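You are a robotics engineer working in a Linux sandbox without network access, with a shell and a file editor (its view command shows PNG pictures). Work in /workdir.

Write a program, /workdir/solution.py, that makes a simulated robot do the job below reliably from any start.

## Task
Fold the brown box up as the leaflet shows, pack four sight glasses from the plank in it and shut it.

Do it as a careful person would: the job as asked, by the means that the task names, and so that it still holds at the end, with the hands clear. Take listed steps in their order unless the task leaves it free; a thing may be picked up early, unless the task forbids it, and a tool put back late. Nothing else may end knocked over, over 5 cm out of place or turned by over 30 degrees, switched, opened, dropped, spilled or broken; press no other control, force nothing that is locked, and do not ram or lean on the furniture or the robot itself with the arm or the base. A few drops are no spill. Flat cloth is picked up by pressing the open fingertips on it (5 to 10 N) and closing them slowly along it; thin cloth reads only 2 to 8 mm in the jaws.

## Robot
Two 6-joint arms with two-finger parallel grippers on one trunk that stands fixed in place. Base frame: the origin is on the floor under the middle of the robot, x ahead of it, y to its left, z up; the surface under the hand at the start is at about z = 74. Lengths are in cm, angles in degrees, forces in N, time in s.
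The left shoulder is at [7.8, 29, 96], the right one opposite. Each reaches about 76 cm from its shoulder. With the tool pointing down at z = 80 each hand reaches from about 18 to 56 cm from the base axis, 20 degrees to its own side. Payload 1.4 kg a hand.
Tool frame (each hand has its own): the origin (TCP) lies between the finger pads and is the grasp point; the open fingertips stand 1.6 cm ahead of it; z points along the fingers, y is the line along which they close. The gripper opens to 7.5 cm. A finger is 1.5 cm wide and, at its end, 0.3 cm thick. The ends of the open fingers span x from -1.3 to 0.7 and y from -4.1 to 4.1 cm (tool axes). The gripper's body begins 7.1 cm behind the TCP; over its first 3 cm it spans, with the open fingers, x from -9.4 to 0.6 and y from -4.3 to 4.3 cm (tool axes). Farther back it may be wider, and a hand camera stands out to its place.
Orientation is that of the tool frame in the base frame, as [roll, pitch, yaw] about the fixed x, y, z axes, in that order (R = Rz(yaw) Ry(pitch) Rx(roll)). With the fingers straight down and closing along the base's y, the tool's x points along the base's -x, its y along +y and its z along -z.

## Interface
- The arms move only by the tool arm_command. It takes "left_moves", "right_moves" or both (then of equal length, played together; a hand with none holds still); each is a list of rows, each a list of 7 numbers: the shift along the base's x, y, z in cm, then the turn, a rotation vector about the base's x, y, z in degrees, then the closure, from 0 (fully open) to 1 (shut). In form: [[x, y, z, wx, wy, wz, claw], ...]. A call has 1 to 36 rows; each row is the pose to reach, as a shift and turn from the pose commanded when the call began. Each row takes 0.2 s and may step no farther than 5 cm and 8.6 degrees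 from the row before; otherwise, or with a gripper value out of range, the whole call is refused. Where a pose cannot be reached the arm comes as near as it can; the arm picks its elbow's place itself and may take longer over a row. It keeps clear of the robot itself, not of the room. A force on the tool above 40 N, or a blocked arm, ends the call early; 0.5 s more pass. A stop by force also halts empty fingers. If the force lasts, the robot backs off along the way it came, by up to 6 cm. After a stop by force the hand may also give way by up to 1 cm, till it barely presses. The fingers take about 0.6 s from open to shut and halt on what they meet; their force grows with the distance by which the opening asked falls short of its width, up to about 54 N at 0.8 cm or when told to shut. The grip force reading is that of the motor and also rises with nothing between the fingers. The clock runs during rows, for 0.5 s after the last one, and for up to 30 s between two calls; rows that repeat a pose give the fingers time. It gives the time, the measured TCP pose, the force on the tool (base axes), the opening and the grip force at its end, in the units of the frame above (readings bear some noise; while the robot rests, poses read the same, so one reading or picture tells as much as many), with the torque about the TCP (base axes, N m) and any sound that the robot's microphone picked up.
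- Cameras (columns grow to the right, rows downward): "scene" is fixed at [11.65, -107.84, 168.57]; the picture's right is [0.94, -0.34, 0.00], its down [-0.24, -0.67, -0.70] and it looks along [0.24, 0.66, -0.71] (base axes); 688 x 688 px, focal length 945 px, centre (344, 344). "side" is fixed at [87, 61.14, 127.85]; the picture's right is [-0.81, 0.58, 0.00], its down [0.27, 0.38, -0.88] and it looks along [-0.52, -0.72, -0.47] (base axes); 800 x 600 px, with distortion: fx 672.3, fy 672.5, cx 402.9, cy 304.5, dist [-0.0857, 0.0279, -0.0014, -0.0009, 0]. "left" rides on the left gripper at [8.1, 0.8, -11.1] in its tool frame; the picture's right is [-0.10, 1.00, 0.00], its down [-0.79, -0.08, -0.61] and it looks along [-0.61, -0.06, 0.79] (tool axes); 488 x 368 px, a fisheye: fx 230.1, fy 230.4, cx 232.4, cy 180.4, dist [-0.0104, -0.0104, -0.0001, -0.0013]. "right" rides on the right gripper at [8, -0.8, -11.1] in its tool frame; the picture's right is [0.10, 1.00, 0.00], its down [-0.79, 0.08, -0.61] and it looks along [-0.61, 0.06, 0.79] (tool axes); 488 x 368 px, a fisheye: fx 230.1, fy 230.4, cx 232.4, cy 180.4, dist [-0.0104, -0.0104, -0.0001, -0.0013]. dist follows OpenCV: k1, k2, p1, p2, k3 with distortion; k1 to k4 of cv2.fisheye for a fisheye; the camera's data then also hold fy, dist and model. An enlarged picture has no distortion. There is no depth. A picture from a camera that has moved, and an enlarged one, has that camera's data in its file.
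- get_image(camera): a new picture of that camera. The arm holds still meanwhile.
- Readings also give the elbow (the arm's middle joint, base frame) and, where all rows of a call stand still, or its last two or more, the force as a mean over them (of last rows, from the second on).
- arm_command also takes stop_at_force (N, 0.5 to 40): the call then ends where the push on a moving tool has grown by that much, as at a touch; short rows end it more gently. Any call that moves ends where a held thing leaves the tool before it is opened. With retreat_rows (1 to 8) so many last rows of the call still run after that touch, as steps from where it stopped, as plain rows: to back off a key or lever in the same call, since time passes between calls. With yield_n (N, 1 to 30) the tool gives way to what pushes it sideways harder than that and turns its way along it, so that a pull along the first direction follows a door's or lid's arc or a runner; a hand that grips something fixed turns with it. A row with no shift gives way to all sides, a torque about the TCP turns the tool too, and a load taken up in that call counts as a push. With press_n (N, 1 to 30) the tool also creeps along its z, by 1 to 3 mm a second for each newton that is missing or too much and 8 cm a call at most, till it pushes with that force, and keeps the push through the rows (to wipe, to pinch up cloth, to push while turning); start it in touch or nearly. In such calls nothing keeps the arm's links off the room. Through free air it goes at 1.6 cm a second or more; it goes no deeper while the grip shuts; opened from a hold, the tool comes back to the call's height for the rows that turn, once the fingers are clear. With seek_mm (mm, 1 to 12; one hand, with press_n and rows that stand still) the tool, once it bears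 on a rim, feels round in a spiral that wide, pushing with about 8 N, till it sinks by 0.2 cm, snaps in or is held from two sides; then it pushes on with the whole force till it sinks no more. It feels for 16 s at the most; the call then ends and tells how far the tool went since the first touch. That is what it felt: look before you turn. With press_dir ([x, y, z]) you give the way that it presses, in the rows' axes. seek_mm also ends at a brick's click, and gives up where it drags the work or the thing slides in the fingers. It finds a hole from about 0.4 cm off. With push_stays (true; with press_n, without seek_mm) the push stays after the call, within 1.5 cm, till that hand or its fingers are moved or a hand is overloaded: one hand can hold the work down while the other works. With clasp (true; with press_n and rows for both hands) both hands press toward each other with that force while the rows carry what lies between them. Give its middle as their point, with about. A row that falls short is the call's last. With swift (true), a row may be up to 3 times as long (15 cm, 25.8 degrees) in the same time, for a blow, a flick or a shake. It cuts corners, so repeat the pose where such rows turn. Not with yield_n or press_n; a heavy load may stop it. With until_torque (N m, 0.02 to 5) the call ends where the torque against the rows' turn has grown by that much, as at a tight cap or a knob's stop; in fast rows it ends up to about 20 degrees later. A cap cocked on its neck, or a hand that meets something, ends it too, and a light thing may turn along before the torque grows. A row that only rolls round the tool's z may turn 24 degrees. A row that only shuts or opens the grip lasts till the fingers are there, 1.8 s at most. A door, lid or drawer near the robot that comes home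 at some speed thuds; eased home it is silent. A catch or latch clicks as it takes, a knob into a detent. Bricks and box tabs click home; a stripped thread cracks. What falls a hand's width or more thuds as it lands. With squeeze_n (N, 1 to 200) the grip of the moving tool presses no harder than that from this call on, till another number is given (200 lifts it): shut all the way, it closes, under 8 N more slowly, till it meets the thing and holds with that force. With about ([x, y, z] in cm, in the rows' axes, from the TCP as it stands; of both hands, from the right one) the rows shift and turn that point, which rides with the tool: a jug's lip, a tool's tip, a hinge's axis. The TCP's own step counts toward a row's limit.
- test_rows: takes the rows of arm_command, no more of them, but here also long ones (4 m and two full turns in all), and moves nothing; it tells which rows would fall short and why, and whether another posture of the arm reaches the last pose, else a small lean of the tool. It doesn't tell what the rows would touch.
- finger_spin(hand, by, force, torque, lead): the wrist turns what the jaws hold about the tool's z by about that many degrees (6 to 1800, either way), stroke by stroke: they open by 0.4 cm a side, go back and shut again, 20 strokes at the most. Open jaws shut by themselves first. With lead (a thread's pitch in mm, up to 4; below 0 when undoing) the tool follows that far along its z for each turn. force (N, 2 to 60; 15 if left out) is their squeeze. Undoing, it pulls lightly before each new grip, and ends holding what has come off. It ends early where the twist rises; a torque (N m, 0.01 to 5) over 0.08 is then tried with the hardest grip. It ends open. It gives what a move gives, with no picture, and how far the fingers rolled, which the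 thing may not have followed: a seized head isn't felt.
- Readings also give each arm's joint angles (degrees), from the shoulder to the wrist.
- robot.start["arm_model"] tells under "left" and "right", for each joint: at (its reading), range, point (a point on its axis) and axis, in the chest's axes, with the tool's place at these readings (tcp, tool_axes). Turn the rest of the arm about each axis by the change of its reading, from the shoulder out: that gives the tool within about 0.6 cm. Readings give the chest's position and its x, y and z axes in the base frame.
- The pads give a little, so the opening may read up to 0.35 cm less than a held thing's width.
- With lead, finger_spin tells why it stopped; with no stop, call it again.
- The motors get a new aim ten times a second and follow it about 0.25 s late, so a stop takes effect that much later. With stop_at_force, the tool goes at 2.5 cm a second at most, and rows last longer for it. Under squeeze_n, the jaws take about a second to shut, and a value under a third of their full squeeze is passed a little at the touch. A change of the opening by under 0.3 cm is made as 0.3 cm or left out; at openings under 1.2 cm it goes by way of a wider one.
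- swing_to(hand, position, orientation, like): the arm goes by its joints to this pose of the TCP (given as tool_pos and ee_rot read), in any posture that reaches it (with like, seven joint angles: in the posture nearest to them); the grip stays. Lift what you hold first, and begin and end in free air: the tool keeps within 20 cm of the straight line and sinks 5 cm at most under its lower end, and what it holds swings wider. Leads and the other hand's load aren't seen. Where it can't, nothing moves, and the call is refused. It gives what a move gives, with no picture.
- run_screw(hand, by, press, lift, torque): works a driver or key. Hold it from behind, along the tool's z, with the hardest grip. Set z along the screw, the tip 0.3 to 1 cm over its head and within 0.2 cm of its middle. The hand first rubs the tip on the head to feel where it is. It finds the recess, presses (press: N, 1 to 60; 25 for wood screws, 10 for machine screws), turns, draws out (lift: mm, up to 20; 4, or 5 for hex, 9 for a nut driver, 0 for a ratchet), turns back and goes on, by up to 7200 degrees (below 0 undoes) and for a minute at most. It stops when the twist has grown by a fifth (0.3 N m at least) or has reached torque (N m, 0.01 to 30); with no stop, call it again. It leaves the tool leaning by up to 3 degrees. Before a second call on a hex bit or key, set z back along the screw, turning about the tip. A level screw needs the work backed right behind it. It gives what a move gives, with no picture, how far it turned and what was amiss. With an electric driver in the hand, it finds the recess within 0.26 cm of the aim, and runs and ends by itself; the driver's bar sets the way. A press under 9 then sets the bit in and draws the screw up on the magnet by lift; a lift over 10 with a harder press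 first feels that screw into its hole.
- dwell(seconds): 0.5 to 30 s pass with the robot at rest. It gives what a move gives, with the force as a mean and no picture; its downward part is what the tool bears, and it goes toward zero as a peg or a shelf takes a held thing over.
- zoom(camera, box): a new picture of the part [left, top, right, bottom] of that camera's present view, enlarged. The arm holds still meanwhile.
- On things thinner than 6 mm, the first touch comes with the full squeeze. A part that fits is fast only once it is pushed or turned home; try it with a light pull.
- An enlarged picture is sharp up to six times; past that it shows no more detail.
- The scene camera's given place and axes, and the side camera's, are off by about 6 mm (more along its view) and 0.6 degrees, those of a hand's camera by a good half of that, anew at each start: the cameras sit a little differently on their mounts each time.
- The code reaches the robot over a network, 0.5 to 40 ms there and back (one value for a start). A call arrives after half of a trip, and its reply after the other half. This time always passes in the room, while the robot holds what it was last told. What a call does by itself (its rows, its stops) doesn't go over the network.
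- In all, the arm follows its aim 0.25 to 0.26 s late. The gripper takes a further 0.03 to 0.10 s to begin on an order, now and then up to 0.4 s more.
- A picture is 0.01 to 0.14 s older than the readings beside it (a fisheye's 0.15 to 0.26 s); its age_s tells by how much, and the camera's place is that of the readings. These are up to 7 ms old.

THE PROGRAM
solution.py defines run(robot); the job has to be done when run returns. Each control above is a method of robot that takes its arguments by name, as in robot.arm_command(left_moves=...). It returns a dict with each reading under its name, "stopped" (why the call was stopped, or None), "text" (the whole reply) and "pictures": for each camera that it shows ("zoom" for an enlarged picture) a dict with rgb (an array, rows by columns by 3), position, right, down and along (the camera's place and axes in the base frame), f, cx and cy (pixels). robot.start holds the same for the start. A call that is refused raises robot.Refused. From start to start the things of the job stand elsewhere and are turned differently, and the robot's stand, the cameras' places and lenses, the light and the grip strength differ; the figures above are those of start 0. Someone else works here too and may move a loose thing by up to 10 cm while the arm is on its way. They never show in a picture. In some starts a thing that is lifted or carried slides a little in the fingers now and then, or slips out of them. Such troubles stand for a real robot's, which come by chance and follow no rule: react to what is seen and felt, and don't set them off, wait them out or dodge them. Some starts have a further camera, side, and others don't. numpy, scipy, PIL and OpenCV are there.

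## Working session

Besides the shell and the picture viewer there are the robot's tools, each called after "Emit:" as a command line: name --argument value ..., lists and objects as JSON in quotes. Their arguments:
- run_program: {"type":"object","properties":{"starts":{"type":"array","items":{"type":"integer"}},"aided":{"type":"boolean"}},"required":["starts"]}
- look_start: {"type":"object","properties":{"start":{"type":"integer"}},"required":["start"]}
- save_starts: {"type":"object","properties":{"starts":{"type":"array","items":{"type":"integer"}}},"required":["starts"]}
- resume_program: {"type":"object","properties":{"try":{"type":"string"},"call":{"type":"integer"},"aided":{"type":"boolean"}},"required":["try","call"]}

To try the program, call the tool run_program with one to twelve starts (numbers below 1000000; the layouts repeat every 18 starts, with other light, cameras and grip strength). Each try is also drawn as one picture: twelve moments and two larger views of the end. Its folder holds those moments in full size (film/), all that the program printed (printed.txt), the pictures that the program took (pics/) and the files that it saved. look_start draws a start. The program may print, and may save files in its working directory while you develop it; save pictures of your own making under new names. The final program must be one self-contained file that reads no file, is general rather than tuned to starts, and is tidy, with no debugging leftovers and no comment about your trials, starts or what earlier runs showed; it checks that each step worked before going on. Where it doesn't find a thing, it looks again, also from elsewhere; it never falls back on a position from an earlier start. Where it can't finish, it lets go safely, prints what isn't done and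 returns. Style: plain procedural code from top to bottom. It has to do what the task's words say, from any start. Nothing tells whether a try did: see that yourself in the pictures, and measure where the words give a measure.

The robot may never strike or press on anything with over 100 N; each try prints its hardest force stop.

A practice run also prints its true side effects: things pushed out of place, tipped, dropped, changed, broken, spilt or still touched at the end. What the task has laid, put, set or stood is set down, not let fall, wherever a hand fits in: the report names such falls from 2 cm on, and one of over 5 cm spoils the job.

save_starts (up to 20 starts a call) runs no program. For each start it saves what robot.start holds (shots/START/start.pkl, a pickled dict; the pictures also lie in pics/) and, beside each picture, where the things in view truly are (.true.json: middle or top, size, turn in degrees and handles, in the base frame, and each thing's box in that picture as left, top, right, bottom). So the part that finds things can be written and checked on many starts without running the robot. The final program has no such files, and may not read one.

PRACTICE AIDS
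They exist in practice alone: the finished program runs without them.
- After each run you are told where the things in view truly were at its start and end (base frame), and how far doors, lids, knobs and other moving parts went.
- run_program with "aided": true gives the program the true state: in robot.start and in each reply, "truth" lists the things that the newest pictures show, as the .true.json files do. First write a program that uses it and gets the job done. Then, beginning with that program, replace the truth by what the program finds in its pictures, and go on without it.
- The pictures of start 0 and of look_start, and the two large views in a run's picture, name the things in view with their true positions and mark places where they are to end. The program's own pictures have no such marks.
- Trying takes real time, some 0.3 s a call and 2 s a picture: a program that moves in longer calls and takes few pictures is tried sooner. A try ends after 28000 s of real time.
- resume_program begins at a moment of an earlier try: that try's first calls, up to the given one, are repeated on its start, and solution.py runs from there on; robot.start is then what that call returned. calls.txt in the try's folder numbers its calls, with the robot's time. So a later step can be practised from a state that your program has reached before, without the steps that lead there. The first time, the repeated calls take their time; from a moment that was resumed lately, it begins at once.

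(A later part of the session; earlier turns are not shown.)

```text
truly, at the start (base frame, cm): brown box middle [43.4, -29.4, 74.1], turned -161.0 degrees; sight glass middle [48.7, -0.7, 75.8], turned 79.0 degrees; brown box inside top [43.4, -29.6, 74.3], turned -161.0 degrees; sight glass middle [32.7, -0.4, 75.8], turned -1.0 degrees; sight glass middle [40.7, -0.6, 75.8], turned 39.0 degrees; sight glass middle [56.7, -0.9, 75.8], turned 119.0 degrees; brown box right side middle [33.6, -32.8, 74.1], turned to 0.0 degrees (shut 90.0, open 0.0); brown box right front ear middle [30.0, -22.4, 74.1], turned to -0.0 degrees (shut 90.0, open 0.0); brown box front wall middle [39.8, -19.2, 74.1], turned to -0.0 degrees (shut 90.0, open 0.0); brown box wall top middle [39.0, -16.8, 74.1], turned to -0.0 degrees (shut 90.0, open 0.0); brown box right back ear middle [37.2, -42.9, 74.1], turned to 0.0 degrees (shut 90.0, open 0.0); brown box inner wall middle [38.2, -14.5, 74.1], turned to 0.0 degrees (shut 90.0, open 0.0); brown box back wall middle [46.9, -39.6, 74.1], turned to -0.0 degrees (shut 90.0, open 0.0); brown box left side middle [53.1, -26.0, 74.1], turned to 0.0 degrees (shut 90.0, open 0.0); brown box left front ear middle [49.4, -15.6, 74.1], turned to -0.0 degrees (shut 90.0, open 0.0); brown box right lid wing middle [41.6, -52.7, 74.1], turned to 0.0 degrees (shut 90.0, open 0.0)
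truly, at the end (base frame, cm): brown box inside top [37.8, -16.4, 74.3], turned 169.0 degrees; brown box back wall middle [36.2, -24.7, 76.3], turned to 89.9 degrees (shut 90.0, open 0.0); brown box wall top middle [39.4, -8.0, 78.6], turned to 72.0 degrees (shut 90.0, open 0.0); plank middle [44.7, -0.6, 74.4], turned -91.0 degrees; brown box lid middle [37.7, -16.7, 78.1], turned to 92.4 degrees (shut 90.0, open 0.0); brown box front wall middle [39.5, -7.7, 76.3], turned to 89.7 degrees (shut 90.0, open 0.0); brown box right lid wing middle [30.4, -15.1, 76.5], turned to 95.6 degrees (shut 90.0, open 0.0); brown box inner wall middle [39.4, -8.4, 76.5], turned to 106.6 degrees (shut 90.0, open 0.0); brown box right side middle [29.8, -14.7, 76.3], turned to 89.3 degrees (shut 90.0, open 0.0); brown box left side middle [45.9, -17.8, 76.3], turned to 89.3 degrees (shut 90.0, open 0.0); duster middle [64.8, 11.9, 76.0], its own corners [[53.0, 12.4, 74.1], [65.1, 17.8, 74.1], [76.0, 3.9, 76.5], [72.8, 13.3, 75.8]], 21% lying open; white plug middle [54.6, -61.5, 74.6], turned -90.0 degrees; white plug middle [54.6, -64.5, 74.6], turned -90.0 degrees
truly, parts that move: brown box right side turns from 90 (shut) to 0 (open) degrees: 0 at the start, 0 to 139.4 on the way, 89.3 at the end; brown box right front ear turns from 90 (shut) to 0 (open) degrees: -0 at the start, -8.3 to 165.8 on the way, 89.6 at the end; brown box front wall turns from 90 (shut) to 0 (open) degrees: -0 at the start, -0.2 to 91.1 on the way, 89.7 at the end; brown box wall top turns from 90 (shut) to 0 (open) degrees: -0 at the start, -0.3 to 80.7 on the way, 72 at the end; brown box right back ear turns from 90 (shut) to 0 (open) degrees: 0 at the start, -8.4 to 168.7 on the way, 89.5 at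 the end; brown box inner wall turns from 90 (shut) to 0 (open) degrees: 0 at the start, 0 to 132.1 on the way, 106.6 at the end; brown box back wall turns from 90 (shut) to 0 (open) degrees: -0 at the start, -2.8 to 90.6 on the way, 89.9 at the end; brown box left side turns from 90 (shut) to 0 (open) degrees: 0 at the start, 0 to 138.1 on the way, 89.3 at the end

start 79: the program ran to its end; ended at 1455 s after 1062 calls; force stops 2, the hardest at 40 N; side effects: none; picture: runs/105_start79/film.png
truly, at the start (base frame, cm): brown box middle [33.7, -23.3, 74.1], turned 150.0 degrees; sight glass middle [45.6, 5.4, 75.8], turned 116.0 degrees; brown box inside top [33.6, -23.5, 74.3], turned 150.0 degrees; sight glass middle [29.6, 6.7, 75.8], turned 36.0 degrees; sight glass middle [21.6, 7.3, 75.8], turned -4.0 degrees; sight glass middle [37.6, 6.1, 75.8], turned 76.0 degrees; brown box right side middle [24.7, -18.2, 74.1], turned to 0.0 degrees (shut 90.0, open 0.0); brown box right front ear middle [30.3, -8.6, 74.1], turned to -0.0 degrees (shut 90.0, open 0.0); brown box front wall middle [39.1, -13.9, 74.1], turned to -0.0 degrees (shut 90.0, open 0.0); brown box wall top middle [40.3, -11.8, 74.1], turned to -0.0 degrees (shut 90.0, open 0.0); brown box right back ear middle [19.4, -27.5, 74.1], turned to 0.0 degrees (shut 90.0, open 0.0); brown box inner wall middle [41.6, -9.7, 74.1], turned to 0.0 degrees (shut 90.0, open 0.0); brown box back wall middle [28.3, -32.7, 74.1], turned to -0.0 degrees (shut 90.0, open 0.0); brown box left side middle [42.6, -28.5, 74.1], turned to 0.0 degrees (shut 90.0, open 0.0); brown box left front ear middle [48.1, -18.9, 74.1], turned to -0.0 degrees (shut 90.0, open 0.0); brown box left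 back ear middle [37.2, -37.8, 74.1], turned to 0.0 degrees (shut 90.0, open 0.0)
truly, at the end (base frame, cm): brown box back wall middle [36.1, -18.8, 76.3], turned to 87.5 degrees (shut 90.0, open 0.0); plank middle [33.6, 6.4, 74.4], turned -94.0 degrees; brown box lid middle [37.5, -10.8, 78.1], turned to 94.8 degrees (shut 90.0, open 0.0); brown box wall top middle [39.1, -1.9, 78.5], turned to 84.5 degrees (shut 90.0, open 0.0); brown box right lid wing middle [30.1, -9.3, 76.5], turned to 95.6 degrees (shut 90.0, open 0.0); brown box right side middle [29.6, -8.7, 76.3], turned to 89.5 degrees (shut 90.0, open 0.0); brown box front wall middle [39.1, -1.6, 76.3], turned to 89.3 degrees (shut 90.0, open 0.0); brown box inner wall middle [39.0, -2.3, 76.4], turned to 94.5 degrees (shut 90.0, open 0.0); duster middle [54.8, 16.9, 76.0], its own corners [[43.0, 17.4, 74.1], [55.1, 22.8, 74.1], [66.0, 8.9, 76.5], [62.8, 18.3, 75.8]], 21% lying open; brown box left side middle [45.6, -11.6, 76.3], turned to 89.5 degrees (shut 90.0, open 0.0); white plug middle [44.6, -56.5, 74.6], turned -90.0 degrees; white plug middle [44.6, -59.5, 74.6], turned -90.0 degrees; red plug middle [44.8, -62.5, 74.6], turned -90.0 degrees; leaflet middle [69.2, -30.0, 87.3], turned -81.0 degrees; white lead middle [54.8, -58.0, 74.3]
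truly, parts that move: brown box right side turns from 90 (shut) to 0 (open) degrees: 0 at the start, 0 to 143.5 on the way, 89.5 at the end; brown box right front ear turns from 90 (shut) to 0 (open) degrees: -0 at the start, -21.2 to 162.3 on the way, 89.5 at the end; brown box front wall turns from 90 (shut) to 0 (open) degrees: -0 at the start, -0.1 to 90.9 on the way, 89.3 at the end; brown box wall top turns from 90 (shut) to 0 (open) degrees: -0 at the start, -0.1 to 96.7 on the way, 84.5 at the end; brown box right back ear turns from 90 (shut) to 0 (open) degrees: 0 at the start, -21.4 to 168.1 on the way, 89.9 at the end; brown box inner wall turns from 90 (shut) to 0 (open) degrees: 0 at the start, 0 to 109.2 on the way, 94.5 at the end; brown box back wall turns from 90 (shut) to 0 (open) degrees: -0 at the start, -3.5 to 90.6 on the way, 87.5 at the end; brown box left side turns from 90 (shut) to 0 (open) degrees: 0 at the start, 0 to 142 on the way, 89.5 at the end

start 81: the program ran to its end; ended at 1426 s after 1082 calls; force stops 1, the hardest at 40 N; side effects: none; picture: runs/105_start81/film.png
truly, at the start (base frame, cm): brown box middle [41.7, -21.9, 74.1], turned 148.0 degrees; sight glass middle [36.9, 3.8, 75.8], turned 38.0 degrees; brown box inside top [41.6, -22.0, 74.3], turned 148.0 degrees; sight glass middle [28.9, 4.0, 75.8], turned -2.0 degrees; sight glass middle [52.8, 3.3, 75.8], turned 118.0 degrees; sight glass middle [44.8, 3.6, 75.8], turned 78.0 degrees; plank middle [40.8, 3.7, 74.4], turned -92.0 degrees; brown box right front ear middle [38.8, -7.1, 74.1], turned to -0.0 degrees (shut 90.0, open 0.0); brown box right side middle [32.9, -16.4, 74.1], turned to 0.0 degrees (shut 90.0, open 0.0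); brown box right back ear middle [27.3, -25.6, 74.1], turned to 0.0 degrees (shut 90.0, open 0.0); brown box back wall middle [35.9, -31.1, 74.1], turned to -0.0 degrees (shut 90.0, open 0.0); brown box inner wall middle [50.0, -8.5, 74.1], turned to 0.0 degrees (shut 90.0, open 0.0); brown box wall top middle [48.7, -10.6, 74.1], turned to 0.0 degrees (shut 90.0, open 0.0); brown box right lid wing middle [22.4, -35.1, 74.1], turned to 0.0 degrees (shut 90.0, open 0.0); brown box front wall middle [47.4, -12.7, 74.1], turned to -0.0 degrees (shut 90.0, open 0.0); brown box lid middle [30.5, -39.8, 74.1], turned to 0.0 degrees (shut 90.0, open 0.0)
truly, at the end (base frame, cm): brown box middle [37.2, -11.3, 74.1], turned 171.0 degrees; brown box back wall middle [35.8, -19.9, 76.3], turned to 87.4 degrees (shut 90.0, open 0.0); plank middle [40.9, 3.7, 74.4], turned -92.0 degrees; brown box wall top middle [38.6, -3.0, 78.5], turned to 80.5 degrees (shut 90.0, open 0.0); brown box lid middle [37.1, -12.0, 78.1], turned to 94.9 degrees (shut 90.0, open 0.0); brown box right lid wing middle [29.7, -10.5, 76.5], turned to 95.8 degrees (shut 90.0, open 0.0); brown box front wall middle [38.6, -2.7, 76.3], turned to 89.4 degrees (shut 90.0, open 0.0); brown box right side middle [29.2, -10.0, 76.3], turned to 89.5 degrees (shut 90.0, open 0.0); brown box inner wall middle [38.5, -3.4, 76.4], turned to 98.4 degrees (shut 90.0, open 0.0); brown box left side middle [45.3, -12.6, 76.3], turned to 89.5 degrees (shut 90.0, open 0.0); duster middle [59.8, 16.9, 76.0], its own corners [[48.0, 17.4, 74.1], [60.1, 22.8, 74.1], [71.0, 8.9, 76.5], [67.8, 18.3, 75.8]], 21% lying open; white plug middle [49.6, -56.5, 74.6], turned -90.0 degrees; white plug middle [49.6, -59.5, 74.6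], turned -90.0 degrees; red plug middle [49.8, -62.5, 74.6], turned -90.0 degrees
truly, parts that move: brown box right front ear turns from 90 (shut) to 0 (open) degrees: -0 at the start, -0.9 to 167 on the way, 89.5 at the end; brown box right side turns from 90 (shut) to 0 (open) degrees: 0 at the start, 0 to 134.2 on the way, 89.5 at the end; brown box right back ear turns from 90 (shut) to 0 (open) degrees: 0 at the start, -0.2 to 158.7 on the way, 89.3 at the end; brown box back wall turns from 90 (shut) to 0 (open) degrees: -0 at the start, -4.8 to 90.6 on the way, 87.4 at the end; brown box inner wall turns from 90 (shut) to 0 (open) degrees: 0 at the start, 0 to 111.9 on the way, 98.4 at the end; brown box wall top turns from 90 (shut) to 0 (open) degrees: 0 at the start, -0.1 to 97 on the way, 80.5 at the end; brown box right lid wing turns from 90 (shut) to 0 (open) degrees: 0 at the start, 0 to 172 on the way, 95.8 at the end; brown box front wall turns from 90 (shut) to 0 (open) degrees: -0 at the start, -0.2 to 90.9 on the way, 89.4 at the end

start 83: the program ran to its end; ended at 1585 s after 1129 calls; force stops 2, the hardest at 46 N; side effects: none; picture: runs/105_start83/film.png
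truly, at the start (base frame, cm): brown box middle [35.3, -22.6, 74.1], turned -173.0 degrees; sight glass middle [43.1, 5.1, 75.8], turned 74.0 degrees; brown box inside top [35.3, -22.7, 74.3], turned -173.0 degrees; sight glass middle [51.0, 4.2, 75.8], turned 114.0 degrees; sight glass middle [27.2, 6.8, 75.8], turned -6.0 degrees; sight glass middle [35.1, 5.9, 75.8], turned 34.0 degrees; brown box front wall middle [34.0, -11.8, 74.1], turned to -0.0 degrees (shut 90.0, open 0.0); brown box right side middle [25.0, -23.8, 74.1], turned to 0.0 degrees (shut 90.0, open 0.0); plank middle [39.1, 5.5, 74.4], turned -96.0 degrees; brown box wall top middle [33.7, -9.3, 74.1], turned to -0.0 degrees (shut 90.0, open 0.0); brown box left side middle [45.5, -21.4, 74.1], turned to 0.0 degrees (shut 90.0, open 0.0); brown box right front ear middle [23.8, -12.8, 74.1], turned to -0.0 degrees (shut 90.0, open 0.0); brown box back wall middle [36.5, -33.3, 74.1], turned to -0.0 degrees (shut 90.0, open 0.0); brown box inner wall middle [33.4, -6.9, 74.1], turned to 0.0 degrees (shut 90.0, open 0.0); brown box left front ear middle [44.2, -10.4, 74.1], turned to -0.0 degrees (shut 90.0, open 0.0); brown box right back ear middle [26.3, -34.4, 74.1], turned to 0.0 degrees (shut 90.0, open 0.0)
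truly, at the end (base frame, cm): brown box middle [36.5, -11.5, 74.2], turned 171.0 degrees; sight glass middle [43.1, 5.1, 75.8], turned 74.0 degrees; brown box inside top [36.5, -11.6, 74.3], turned 171.0 degrees; sight glass middle [51.1, 4.2, 75.8], turned 114.0 degrees; sight glass middle [27.2, 6.8, 75.8], turned -6.0 degrees; sight glass middle [35.2, 5.9, 75.8], turned 35.0 degrees; brown box right lid wing middle [24.8, -31.3, 75.6], turned to 63.8 degrees (shut 90.0, open 0.0); brown box lid middle [33.2, -32.3, 74.1], turned to 0.1 degrees (shut 90.0, open 0.0); brown box lid flap middle [31.8, -41.4, 75.5], turned to 53.2 degrees (shut 90.0, open 0.0); brown box right back ear middle [29.5, -18.8, 76.4], turned to 88.2 degrees (shut 90.0, open 0.0); brown box back wall middle [34.8, -22.1, 74.2], turned to -0.1 degrees (shut 90.0, open 0.0); brown box left lid wing middle [42.1, -34.0, 75.1], turned to 37.0 degrees (shut 90.0, open 0.0); plank middle [39.1, 5.5, 74.4], turned -96.0 degrees; brown box left back ear middle [40.9, -20.8, 76.4], turned to 85.7 degrees (shut 90.0, open 0.0); brown box wall top middle [37.8, -3.2, 78.6], turned to 72.1 degrees (shut 90.0, open 0.0); brown box front wall middle [37.8, -2.9, 76.3], turned to 89.7 degrees (shut 90.0, open 0.0)
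truly, parts that move: brown box front wall turns from 90 (shut) to 0 (open) degrees: -0 at the start, -0.1 to 91.5 on the way, 89.7 at the end; brown box right side turns from 90 (shut) to 0 (open) degrees: 0 at the start, 0 to 138.2 on the way, 88.3 at the end; brown box wall top turns from 90 (shut) to 0 (open) degrees: -0 at the start, -0.1 to 81.9 on the way, 72.1 at the end; brown box left side turns from 90 (shut) to 0 (open) degrees: 0 at the start, 0 to 144 on the way, 88.4 at the end; brown box right front ear turns from 90 (shut) to 0 (open) degrees: -0 at the start, -5 to 166.1 on the way, 89.6 at the end; brown box back wall turns from 90 (shut) to 0 (open) degrees: -0 at the start, -2.7 to 11.7 on the way, -0.1 at the end; brown box inner wall turns from 90 (shut) to 0 (open) degrees: 0 at the start, 0 to 122.9 on the way, 106.5 at the end; brown box left front ear turns from 90 (shut) to 0 (open) degrees: -0 at the start, -22.4 to 171.2 on the way, 89.8 at the end
TROUBLE gave up

start 85: the program ran to its end; ended at 1240 s after 923 calls; force stops 1, the hardest at 40 N; side effects: none; picture: runs/105_start85/film.png
truly, at the start (base frame, cm): brown box middle [46.6, -21.6, 74.1], turned 161.0 degrees; sight glass middle [60.7, 2.9, 75.8], turned 115.0 degrees; brown box inside top [46.5, -21.8, 74.3], turned 161.0 degrees; sight glass middle [36.8, 5.1, 75.8], turned -5.0 degrees; sight glass middle [44.7, 4.4, 75.8], turned 35.0 degrees; sight glass middle [52.7, 3.6, 75.8], turned 75.0 degrees; plank middle [48.7, 4.0, 74.4], turned -95.0 degrees; brown box right front ear middle [40.3, -7.9, 74.1], turned to -0.0 degrees (shut 90.0, open 0.0); brown box right side middle [36.8, -18.3, 74.1], turned to 0.0 degrees (shut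 90.0, open 0.0); brown box right back ear middle [33.4, -28.5, 74.1], turned to 0.0 degrees (shut 90.0, open 0.0); brown box inner wall middle [51.6, -6.7, 74.1], turned to 0.0 degrees (shut 90.0, open 0.0); brown box wall top middle [50.8, -9.0, 74.1], turned to 0.0 degrees (shut 90.0, open 0.0); brown box front wall middle [50.0, -11.4, 74.1], turned to -0.0 degrees (shut 90.0, open 0.0); brown box back wall middle [43.1, -31.9, 74.1], turned to -0.0 degrees (shut 90.0, open 0.0); brown box right lid wing middle [30.8, -38.9, 74.1], turned to 0.0 degrees (shut 90.0, open 0.0); brown box lid middle [39.8, -41.6, 74.1], turned to 0.0 degrees (shut 90.0, open 0.0)
truly, at the end (base frame, cm): brown box middle [41.2, -11.2, 74.1], turned 171.0 degrees; brown box back wall middle [39.8, -19.9, 76.3], turned to 87.3 degrees (shut 90.0, open 0.0); brown box wall top middle [42.6, -3.0, 78.5], turned to 89.4 degrees (shut 90.0, open 0.0); brown box lid middle [41.1, -11.9, 78.1], turned to 95.1 degrees (shut 90.0, open 0.0); brown box right lid wing middle [33.7, -10.5, 76.5], turned to 94.4 degrees (shut 90.0, open 0.0); plank middle [48.7, 4.0, 74.4], turned -95.0 degrees; brown box front wall middle [42.6, -2.7, 76.3], turned to 89.3 degrees (shut 90.0, open 0.0); brown box right side middle [33.2, -9.9, 76.3], turned to 89.6 degrees (shut 90.0, open 0.0); brown box inner wall middle [42.5, -3.4, 76.3], turned to 89.7 degrees (shut 90.0, open 0.0); brown box left side middle [49.3, -12.6, 76.3], turned to 89.7 degrees (shut 90.0, open 0.0); duster middle [69.8, 16.9, 76.0], its own corners [[58.0, 17.4, 74.1], [70.1, 22.8, 74.1], [81.0, 8.9, 76.5], [77.8, 18.3, 75.8]], 21% lying open; white plug middle [59.6, -56.5, 74.6], turned -90.0 degrees
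truly, parts that move: brown box right front ear turns from 90 (shut) to 0 (open) degrees: -0 at the start, -12.1 to 165.9 on the way, 89.5 at the end; brown box right side turns from 90 (shut) to 0 (open) degrees: 0 at the start, 0 to 140.1 on the way, 89.6 at the end; brown box right back ear turns from 90 (shut) to 0 (open) degrees: 0 at the start, -13.6 to 164.2 on the way, 89.3 at the end; brown box inner wall turns from 90 (shut) to 0 (open) degrees: 0 at the start, -0.1 to 110.6 on the way, 89.7 at the end; brown box wall top turns from 90 (shut) to 0 (open) degrees: 0 at the start, -0.1 to 98.4 on the way, 89.4 at the end; brown box front wall turns from 90 (shut) to 0 (open) degrees: -0 at the start, -0.2 to 90.9 on the way, 89.3 at the end; brown box back wall turns from 90 (shut) to 0 (open) degrees: -0 at the start, -4 to 90.6 on the way, 87.3 at the end; brown box right lid wing turns from 90 (shut) to 0 (open) degrees: 0 at the start, -0.1 to 171.7 on the way, 94.4 at the end

start 89: the program ran to its end; ended at 1156 s after 833 calls; force stops 0; side effects: none; picture: runs/105_start89/film.png
truly, at the start (base frame, cm): brown box middle [52.5, -17.3, 74.1], turned 178.0 degrees; sight glass middle [52.5, 9.5, 75.8], turned 81.0 degrees; brown box inside top [52.5, -17.5, 74.3], turned 178.0 degrees; sight glass middle [36.5, 9.2, 75.8], turned 1.0 degrees; sight glass middle [60.5, 9.7, 75.8], turned 121.0 degrees; sight glass middle [44.5, 9.4, 75.8], turned 41.0 degrees; brown box right side middle [42.2, -17.0, 74.1], turned to 0.0 degrees (shut 90.0, open 0.0); brown box right front ear middle [42.6, -5.9, 74.1], turned to -0.0 degrees (shut 90.0, open 0.0); brown box right back ear middle [41.8, -27.7, 74.1], turned to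 0.0 degrees (shut 90.0, open 0.0); brown box right lid wing middle [42.4, -38.4, 74.1], turned to 0.0 degrees (shut 90.0, open 0.0); brown box front wall middle [52.9, -6.5, 74.1], turned to -0.0 degrees (shut 90.0, open 0.0); brown box back wall middle [52.1, -28.1, 74.1], turned to -0.0 degrees (shut 90.0, open 0.0); brown box wall top middle [52.9, -4.0, 74.1], turned to -0.0 degrees (shut 90.0, open 0.0); brown box inner wall middle [53.0, -1.6, 74.1], turned to 0.0 degrees (shut 90.0, open 0.0); brown box lid middle [51.8, -38.4, 74.1], turned to 0.0 degrees (shut 90.0, open 0.0); plank middle [48.5, 9.5, 74.4], turned -89.0 degrees
truly, at the end (base frame, cm): brown box middle [41.2, -10.8, 74.1], turned 170.0 degrees; brown box back wall middle [39.8, -19.5, 76.3], turned to 87.3 degrees (shut 90.0, open 0.0); plank middle [48.5, 9.5, 74.4], turned -89.0 degrees; brown box lid middle [41.1, -11.5, 78.1], turned to 95.0 degrees (shut 90.0, open 0.0); brown box wall top middle [42.6, -2.6, 78.5], turned to 85.9 degrees (shut 90.0, open 0.0); brown box front wall middle [42.7, -2.3, 76.3], turned to 89.3 degrees (shut 90.0, open 0.0); brown box inner wall middle [42.6, -3.0, 76.4], turned to 93.1 degrees (shut 90.0, open 0.0); brown box right lid wing middle [33.8, -10.0, 76.5], turned to 96.8 degrees (shut 90.0, open 0.0); brown box right side middle [33.2, -9.5, 76.3], turned to 89.6 degrees (shut 90.0, open 0.0); brown box left lid wing middle [48.6, -12.6, 76.5], turned to 95.3 degrees (shut 90.0, open 0.0); brown box left side middle [49.3, -12.2, 76.3], turned to 89.6 degrees (shut 90.0, open 0.0); duster middle [69.8, 21.9, 76.0], its own corners [[58.0, 22.4, 74.1], [70.1, 27.8, 74.1], [81.0, 13.9, 76.5], [77.8, 23.3, 75.8]], 21% lying open; white plug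 middle [59.6, -51.5, 74.6], turned -90.0 degrees; white plug middle [59.6, -54.5, 74.6], turned -90.0 degrees; red plug middle [59.8, -57.5, 74.6], turned -90.0 degrees
truly, parts that move: brown box right side turns from 90 (shut) to 0 (open) degrees: 0 at the start, 0 to 136.3 on the way, 89.6 at the end; brown box right front ear turns from 90 (shut) to 0 (open) degrees: -0 at the start, -4.1 to 166.1 on the way, 89.5 at the end; brown box right back ear turns from 90 (shut) to 0 (open) degrees: 0 at the start, -3.5 to 166.3 on the way, 89.5 at the end; brown box right lid wing turns from 90 (shut) to 0 (open) degrees: 0 at the start, -0.5 to 172 on the way, 96.8 at the end; brown box front wall turns from 90 (shut) to 0 (open) degrees: -0 at the start, -0.1 to 90.8 on the way, 89.3 at the end; brown box back wall turns from 90 (shut) to 0 (open) degrees: -0 at the start, -5.7 to 90.6 on the way, 87.3 at the end; brown box wall top turns from 90 (shut) to 0 (open) degrees: -0 at the start, -0.1 to 98 on the way, 85.9 at the end; brown box inner wall turns from 90 (shut) to 0 (open) degrees: 0 at the start, 0 to 111 on the way, 93.1 at the end
```

```bash
cd /workdir; for s in 57 59 67 72 73 74 76 79 81 83 85 89; do echo "## $s: $(grep -E '^Trouble|^TROUBLE' runs/105_start$s/log.txt | cut -c1-70 | tr '\n' ';')"; done; for s in 72 73 76 79 81 83; do echo "=== $s"; sed -n '/Trouble: forced/,/make_front done/p' runs/105_start$s/log.txt | grep -v "see approach" | sed -E 's/#[0-9]+ t[0-9]+ //; s/box [0-9.]+ -[0-9.]+ -?[0-9]+ //; s/succeeds:[0-9]+//' | cut -c1-150 | head -32; done
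```

```text
## 57: 
## 59: Trouble: the box is not to be seen as it should be;
## 67: 
## 72: Trouble: forced;
## 73: Trouble: forced;Trouble: the lid jams;Trouble: the box is not to be seen as it should be;Trouble: the lid is not shut with its tuck inside;Trouble: the lid is not shut with its tuck inside;TROUBLE gave up [];
## 74: Trouble: forced;
## 76: Trouble: forced;
## 79: Trouble: the box is not to be seen as it should be;
## 81: Trouble: forced;
## 83: Trouble: forced;Trouble: the box is not to be seen as it should be;Trouble: the front wall does not give way;Trouble: a flap of the lid has sprung back;Trouble: a flap of the lid has sprung back;Trouble: a flap of the lid has sprung back;Trouble: a flap of the lid has sprung back;TROUBLE gave up [];
## 85: 
## 89: 
=== 72
Trouble: forced
['make_front:1396', 'roll_front:1352']
== trouble (e 0.19 0.34 -0.7)
== see take_stock:832 (e -0.15 0.42 -0.6) Nfe 85(88) top 53(44) in 57(90)
== stock (e -0.15 0.42 -0.6) Fbe 86(92) top 53(44) in 57(90)
  pinch r -8.20 -1.97 1.32 |e 0.2 0.0 -0.1 |r 0 -1 0 |F -3 -0 3 | 0.2 54.1
== see shift_box:1117 (e -0.11 0.50 0.3) Ffe 90(76) Fbe 86(92) top 53(44) in 57(90)
  pinch r 8.38 -4.05 1.22 |e -0.1 -0.1 -0.2 |r -0 0 -0 |F -3 -1 -0 | 0.2 54.4
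-0.2 == on tilt 1
-0.0 == on (e -0.45 0.15 -1.7) Nfe 91 fr 87 top 49 in 54
== 90 (e -0.45 0.05 -0.7) F 91
   l -3.98 5.13 6.96 |e 0.0 -0.1 0.1 |r -0 0 -0 |F -2 5 2 | 5.22 0.3
   r 8.42 -3.53 1.12 |e 0.1 0.5 -0.3 |r 2 0 1 |F 1 -2 7 | 0.2 54.3
0.2 == on (e -0.45 0.15 -1.7) Nfe 95 fr 90
-0.1 == on (e -0.45 0.15 -1.7) Nfe 89 fr 86 top 53 in 68
-0.1 == on (e -0.45 0.15 -1.7) N 86 top 65 in 80
-0.2 == on (e -0.45 0.15 -1.7) top 74 in 85
== shut (e -0.45 0.15 -1.7) fr 90 top 69 in 111
   l -3.80 8.30 1.32 |e 0.2 -0.0 -0.1 |r -0 -1 1 |F 3 -3 1 | 0.85 37.4
== see click_tabs:1367 (e -0.14 0.21 -0.4) Fbe 85(92)
   heard click, click  make_front:1397 click_tabs:1376
== sq 15 (e 0.06 0.01 0.6) N 89 top 89 in 92
   r 6.65 7.91 4.50 |e -0.1 -0.2 -0.2 |r -1 0 -0 |F -1 0 16 | 0.0 39.1
== sunk (e 0.06 -0.09 0.6) in 89
   r 6.71 7.82 4.40 |e 0.1 -0.1 -0.1 |r -0 -0 -0 |F -0 1 22 | 0.0 39.2
-- make_front done cpu 17
=== 73
Trouble: forced
['make_front:1396', 'roll_front:1352']
== trouble (e 0.94 1.07 -0.1)
== see take_stock:832 (e -0.01 1.37 0.1) top 51(44) in 58(85)
== stock (e -0.01 1.37 0.1) top 51(44) in 58(85)
  pinch r 8.55 -3.85 1.49 |e 0.1 0.1 0.1 |r 0 -0 0 |F 0 1 2 | 0.21 52.1
-0.1 == on (e -0.17 1.12 0.2) Nfe 86
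-0.1 == on (e -0.27 1.12 0.2) Nfe 89 fr 86
== 90 (e -0.27 1.12 0.2) F 92
   l -4.19 5.03 6.98 |e -0.2 -0.2 0.1 |r -1 0 -1 |F -2 5 2 | 5.21 0.5
   r 8.53 -3.55 1.39 |e 0.3 0.5 -0.0 |r 2 -0 1 |F -0 -4 10 | 0.21 51.5
0.2 == on (e -0.27 1.22 -0.8) Nfe 92 fr 90
0.0 == on (e -0.27 1.22 -0.8) Nfe 89 fr 85 top 58 in 64
-0.1 == on (e -0.27 1.22 -0.8) top 65 in 79
0.1 == on (e -0.27 1.22 -0.8) fr 88 top 73 in 86
== shut (e -0.27 1.22 0.2) N 88 top 69 in 112
   l -3.78 8.26 1.45 |e 0.2 -0.0 0.1 |r -0 -0 1 |F 1 -4 5 | 0.86 35.4
== see click_tabs:1367 (e 0.19 1.20 -0.1) in 111(105)
   heard click, click  make_front:1397 click_tabs:1376
== sq 15 (e 0.59 0.60 2.9) F 89 top 88 in 92
   r 6.54 8.08 4.14 |e 0.1 0.0 -0.2 |r 0 0 0 |F 0 -1 17 | 0.0 39.7
== sunk (e 0.59 0.60 2.9) in 89
   r 6.42 8.00 3.99 |e -0.1 -0.1 -0.0 |r -0 1 0 |F 0 -1 22 | 0.0 40.4
-- make_front done cpu 16
=== 76
Trouble: forced
['make_front:1396', 'roll_front:1352']
== trouble (e 0.57 1.05 0.3)
== see take_stock:832 (e -0.25 0.99 1.0) N 78(81) top 26(44) in 66(88)
== stock (e -0.25 0.99 1.0) Fbe 86(76) top 26(44) in 66(88)
  pinch r -8.17 -1.96 1.44 |e 0.3 0.0 0.0 |r -0 -1 0 |F 1 -1 0 | 0.19 58.9
== see shift_box:1117 (e -0.34 1.14 0.9) Fbe 86(76) top 26(44) in 66(88)
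  pinch r 8.49 -4.14 1.40 |e -0.0 -0.1 0.0 |r -0 0 -0 |F -1 -1 2 | 0.19 59.2
-0.3 == on (e -0.28 0.57 0.6) F 83 fr 60
0.4 == on (e -0.48 0.87 -1.4) fr 72 top 18
== 90 (e -0.48 0.97 -1.4) F 92 top 15
   l -4.19 5.37 6.68 |e -0.2 0.2 -0.2 |r 1 0 0 |F -5 12 5 | 5.36 11.1
   r 8.70 -3.71 1.28 |e 0.4 0.3 -0.1 |r 1 -1 2 |F 2 -4 11 | 0.23 59.2
-0.1 == on (e -0.58 1.27 -2.4) top 17 in 86
0.1 == on (e -0.58 1.27 -2.4) N 88 top 11 in 109
0.3 == on (e -0.58 1.17 -2.4) N 91 fr 84 top 6 in 126
0.0 == on (e -0.48 0.97 -0.4) fr 90 top 24 in 132
== shut (e -0.48 0.97 -0.4) top 55 in 124
   l -3.84 8.25 1.39 |e 0.2 -0.1 -0.0 |r 0 -1 0 |F 1 -3 1 | 0.84 52.5
== see click_tabs:1367 tilt 1 Fbe 86(76) top 57(75) in 122(105)
== sq 15 (e 0.26 0.55 1.7) F 88 N 88 top 73 in 107
   r 6.49 7.96 4.68 |e -0.0 -0.1 -0.1 |r 1 1 -0 |F 1 1 18 | 0.0 42.9
   heard click, click  make_front:1397 click_tabs:1377
== sq 40 (e 0.26 0.55 1.7) top 80 in 100
   r 6.53 7.92 4.60 |e 0.0 -0.1 -0.2 |r 0 1 -0 |F -1 -0 17 | 0.0 43.0
== sunk (e 0.26 0.55 1.7)
   r 6.52 7.85 4.51 |e -0.0 -0.1 -0.1 |r 1 1 -0 |F 0 -1 22 | 0.0 43.6
-- make_front done cpu 19
=== 79
=== 81
Trouble: forced
['make_front:1396', 'roll_front:1352']
== trouble (e 1.74 0.08 -1.3)
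== see take_stock:832 (e 0.85 0.35 -0.9) N 80(81) top 52(44) in 59(67)
== stock (e 0.85 0.35 -0.9) top 52(44) in 59(67)
  pinch r -8.59 -1.98 1.30 |e -0.1 0.0 -0.1 |r -0 -0 1 |F -0 1 0 | 0.2 57.3
== see shift_box:1117 (e 1.03 0.21 -0.2) top 52(44) in 58(67)
  pinch r 8.59 -4.11 1.34 |e 0.0 -0.1 -0.1 |r -0 -0 -0 |F -2 -0 -1 | 0.2 57.0
-0.2 == on tilt 1 fr 55
-0.1 == on (e 0.61 -0.06 -1.4) Ffe 90 Nfe 108 fr 88 top 43 in 52
== 90 (e 0.71 -0.06 -1.4) F 91
   l -4.09 5.03 6.85 |e -0.1 -0.2 -0.0 |r -0 -0 -0 |F -0 4 -0 | 5.21 1.0
   r 8.53 -3.80 1.24 |e 0.2 0.2 -0.2 |r 1 -0 1 |F 3 -2 7 | 0.22 57.6
0.1 == on (e 0.61 0.04 -1.4)
0.0 == on (e 0.61 0.04 -2.4) N 83 Nfe 94 in 70
-0.1 == on (e 0.61 0.04 -2.4) Nfe 89 top 50 in 91
-0.3 == on (e 0.61 -0.06 -1.4) N 87 top 69
== shut (e 0.61 0.04 -1.4) in 112
   l -3.80 8.22 1.20 |e 0.2 -0.1 -0.2 |r 0 -1 1 |F 2 -3 2 | 0.86 36.5
== see click_tabs:1367 tilt 1 top 68(75) in 112(105)
== sq 15 (e 1.42 -0.17 -0.3) F 89 top 76 in 105
   r 6.44 7.68 4.07 |e 0.1 -0.1 -0.3 |r -0 -1 0 |F 1 -0 15 | 0.0 43.0
   heard click, click  make_front:1397 click_tabs:1376
== sq 40 (e 1.32 -0.27 -0.3) top 83 in 97
   r 7.01 6.89 2.96 |e 0.7 -0.9 -1.4 |r -3 -3 1 |F -0 -0 3 | 0.0 42.9
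== sunk tilt 2
   r 5.24 5.42 0.35 |e -1.0 -0.6 -1.0 |r -3 1 0 |F -0 2 20 | 0.0 43.2
-- make_front done cpu 18
=== 83
Trouble: forced
['make_front:1396', 'roll_front:1352']
== trouble (e 1.46 0.13 -0.7)
== see take_stock:832 (e 0.48 0.27 -0.8) N 77(79) top 26(44) in 68(91)
== stock (e 0.48 0.27 -0.8) top 26(44) in 68(91)
  pinch r -8.26 -1.91 1.36 |e 0.3 0.1 -0.0 |r -0 -1 -0 |F -1 -0 3 | 0.2 55.9
== see shift_box:1117 (e 0.41 0.17 0.2) Ffe 90(80) top 26(44) in 67(91)
  pinch r 8.52 -4.09 1.22 |e 0.2 -0.1 -0.2 |r -0 -0 -1 |F -2 -0 0 | 0.2 57.6
-0.2 == on tilt 1 fr 56
-0.0 == on tilt 1 Nfe 92 fr 87
== 90 (e 0.46 0.15 -0.9) F 91
   l -4.17 5.16 6.93 |e -0.2 -0.0 0.0 |r -0 0 -0 |F -2 4 3 | 5.21 0.4
   r 8.31 -3.98 1.19 |e 0.2 0.0 -0.2 |r 1 -0 0 |F 4 -2 5 | 0.22 58.2
0.4 == on tilt 1
0.4 == on (e 0.36 0.25 -0.9) Ffe 99 fr 91 top 18 in 88
1.0 == on (e 0.36 0.25 -0.9) N 81 Ffe 96 in 100
1.4 == on (e 0.36 0.25 -0.9) Ffe 92 top 23 in 110
== shut (e 0.36 0.25 -0.9) N 87 top 54 in 123
   l -3.77 8.25 2.73 |e 0.2 -0.1 1.3 |r 0 -1 0 |F -6 2 22 | 0.84 31.3
Trouble: the box is not to be seen as it should be
['make_front:1397', 'click_tabs:1367', 'see:1901', 'see:696']
== trouble tilt 7 top 60 in 119
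== see take_stock:832 (e 0.29 0.14 -0.1) Nfe 88(90) fr 52(47) top 33(75) in 70(30)
== stock (e 0.29 0.14 -0.1) Nfe 88(8) top 33(75) in 70(30)
  pinch r -8.31 -2.04 1.22 |e -0.0 -0.0 -0.2 |r 0 0 0 |F 0 1 -1 | 0.2 56.4
== see shift_box:1117 (e 0.28 0.38 -0.7) N 77(88) Ffe 89(80) Nfe 88(8) top 33(75) in 70(30)
  pinch r 8.37 -4.00 1.36 |e 0.1 0.0 -0.0 |r 0 -0 0 |F 3 1 2 | 0.2 58.2
  lag l -4.48 9.91 5.26 |e -0.5 2.5 -1.0 |r 7 0 -1 |F -1 0 2 | 5.2 0.0
== lag tilt 1 F 83
Trouble: the front wall does not give way
['make_front:1396', 'roll_front:1337', 'push_on:1312']
== trouble tilt 1
```

```bash
cd /workdir; ls; wc -l p*.py; cat dbg.py | head -60; cat mk.py; cat l.sh
```

```text
all.sh
c1.py
c10.py
c11.py
c2.py
c3.py
c4.py
c5.py
c6.py
c7.py
c8.py
c9.py
cal.pkl
crop.py
dbg.py
dd.sh
dry.py
dry_extra.py
dry_extra2.py
e.py
e1.py
e2.py
ed.py
flex.pkl
kin.py
l.sh
lg.py
log.pkl
log2.pkl
mk.py
mont.py
old
p1.py
p2.py
p3.py
p4.py
p5.py
p6.py
p7.py
pics
rect.py
runs
shots
sm.py
solution.py
start0
t.py
view
ws.py
x1.py
x2.py
x3.py
x4.py
y1.py
y2.py
z1.py
z10.py
z11.py
z12.py
z13.py
z14.py
z15.py
z2.py
z3.py
z4.py
z5.py
z6.py
z7.py
z8.py
z9.py
  376 p1.py
  359 p2.py
  251 p3.py
  245 p4.py
  325 p5.py
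  239 p6.py
   47 p7.py
 1842 total


# ================================================================================================ development hooks
import pickle, base64, zlib, time as _time, traceback, re as _re
np.set_printoptions(precision=2,suppress=True,linewidth=170)
NAMES={'left side':'far','right side':'near','left front ear':'far front ear','right front ear':'near front ear','left back ear':'far back ear','right back ear':'near back ear','front wall':'front','wall top':'top','inner wall':'inner','back wall':'back','lid':'lid','lid flap':'tuck','left lid wing':'far wing','right lid wing':'near wing'}
ABBR={'far':'F','near':'N','far front ear':'Ffe','near front ear':'Nfe','far back ear':'Fbe','near back ear':'Nbe','front':'fr','top':'top','inner':'in','back':'bk','lid':'lid','tuck':'tk','far wing':'Fw','near wing':'Nw'}
D=SimpleNamespace(glasses=[],calls=0,T={},fresh={},looks=0,side=True,quiet=set(),last={})
FORCE=lambda start:min(norm(np.array([[30.8, 13.0, 95.3], [33.7, 20.9, 97.5], [28.0, 43.0, 98.8]])-start['left_tool_pos']))>.3 and round(start['left_tool_pos'][0]*100)%4>0
def fs(v,n=1): return ' '.join(f'{x:.{n}f}' for x in v)
def where(): return ' '.join(f'{f.name}:{f.lineno}' for f in traceback.extract_stack() if 'solution' in f.filename and f.name not in ('where','move','move_hands','g','run','<lambda>'))
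_print=print
def print(*a,**k):
    with open('log.txt','a') as f: _print(*a,**k,file=f)
class Spy:
    def __init__(s,robot): s.robot=robot; s.start=robot.start; s.Refused=robot.Refused
    def __getattr__(s,name):
        f=getattr(s.robot,name)
        def g(**k):
            D.calls+=1; r=f(**k)
            if name=='get_image':
                D.glasses=[t for t in r.get('truth') or [] if t['name']=='sight glass']
                for t in r.get('truth') or []: D.T[t['name'].replace('brown box ','')]={**t,'when':S.reading['time']}
            if name=='arm_command':
                if r['stopped']: print('   STOP',D.calls,r['stopped'][:60],where())
                if r.get('heard'): print('   heard',r['heard'],where())
                for key in r:
                    if 'out of reach' in key: print('   SHORT',key,str(r[key])[:150],where())
            open('trace.txt','a').write(f"{D.calls} {name} {where()} "+(' | '.join(f"{h[0]} {fs(r[h+'_tool_pos'])} F {fs(r[h+'_contact_force'],0)} w {r[h+'_opening']} g {r[h+'_finger_force']}" for h in HANDS) if 'left_tool_pos' in r else '')+'\n')
            return r
        return g
def true_state(fresh=True):
    T={k:t for k,t in D.T.items() if not fresh or t['when']>=S.reading['time']-.01}; x={}
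    if 'brown box' in T: t=T['brown box']; x.update(x=t['centre'][0],y=t['centre'][1],psi=t['yaw']%360-180,tilt=t['tilt'])
    for k,n in NAMES.items():
        if k in T: x[n]=T[k]['now']
    return x
def peek(tag,picture=True):
    if picture and D.T:
        try: S.robot.get_image(camera='side' if D.side else 'scene')
        except S.robot.Refused: D.side=False; S.robot.get_image(camera='scene')
    x=true_state(); o=[]
    if 'x' in x: o.append(f"box {x['x']} {x['y']} {x['psi']:.0f}"+(f" tilt {x['tilt']}" if x['tilt'] else f" (e {S.box['x']-x['x']:.2f} {S.box['y']-x['y']:.2f} {S.box['psi']-x['psi']:.1f})"))
    for n,a in ABBR.items():
        if n in x and (abs(x[n]-D.last.get(n,0))>2.5 or (not picture and abs(x[n]-S.box[n])>6)):
            o.append(f'{a} {x[n]:.0f}'+(f'({S.box[n]:.0f})' if not picture else '')); D.last[n]=x[n]
    if not D.T: o.append(f"est {fs([S.box[k] for k in ('x','y','psi')])}")
    print('==',tag,f"#{D.calls} t{S.reading['time']:.0f}",*o)
def show(tag,h):
    B,o=box_frame(S.box); a=S.aim[h]
    print(f'  {tag} {h[0]}',fs(B.T@(here(h)-o),2),'|e',fs(B.T@(here(h)-a['p'])),'|r',fs(B.T@rotvec(pose(h)[1]@a['R'].T),0),'|F',fs(B.T@force(h),0),'|',opening(h),grip(h))
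_look=look
def look(*names):
    views=_look(*names); D.looks+=1
    pickle.dump(dict(views=[(v['name'],v['picture']) for v in views],reading={k:v for k,v in S.reading.items() if k not in ('text','pictures','truth')},box=dict(S.box),state={k:v for k,v in vars(S).items() if k not in ('robot','reading','clear','box')},error=S.error,true=true_state(),stale=true_state(False),T=D.T,glasses=D.glasses,where=where()),open(f'look{D.calls:04d}.pkl','wb'))
    return views
_see=see
def see(*a,**k):
    views=_see(*a,**k); peek('see '+where().split()[-2],False); return views
def checkpoint(tag):
#!/usr/bin/env python3
"""mk.py [-r checkpoint] [-x extra.py] step step ...   |   mk.py final"""
import pickle,sys,glob,base64,zlib,os
os.chdir('/workdir'); a=sys.argv[1:]
src=''.join(open(f).read() for f in sorted(glob.glob('p[1-9].py')))
if a!=['final']:
    res={}; extra=''
    while a and a[0] in ('-r','-x'):
        if a[0]=='-r':
            run,call=a[1].split('@'); call=int(call); f=max(g for g in glob.glob(f'runs/{run}/cp*') if int(g.split('/cp')[1][:4])<=call); s,d=pickle.load(open(f,'rb'))
            if int(f.split('/cp')[1][:4])<call:
                o=pickle.load(open(f'runs/{run}/look{call:04d}.pkl','rb')); s['box']=o['box']; s.update(o.get('state',{'retake':1})); d.update(calls=call,T=o['T'])
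            when=float(next(l for l in open(f'runs/{run}/calls.txt') if l.split()[0]==str(call)).split()[1]); print(f,when); res[when]=base64.b64encode(zlib.compress(pickle.dumps((s,d)))).decode()
        else: extra+=open(a[1]).read()
        a=a[2:]
    src+=open('dbg.py').read()+extra+f'DEV={a!r}\nRESUME={res!r}\n'
if a==['final']: src=''.join(l for l in src.splitlines(True) if not l.rstrip().endswith('# dev'))
compile(src,'solution.py','exec'); open('solution.py','w').write(src)
#!/bin/bash
# l.sh RUN [grep pattern]
cd /workdir; for d in runs/$1*; do echo "## $d"; grep -v "== see approach" $d/log.txt | grep -E "${2:-.}" | cut -c1-${3:-170}; done
```

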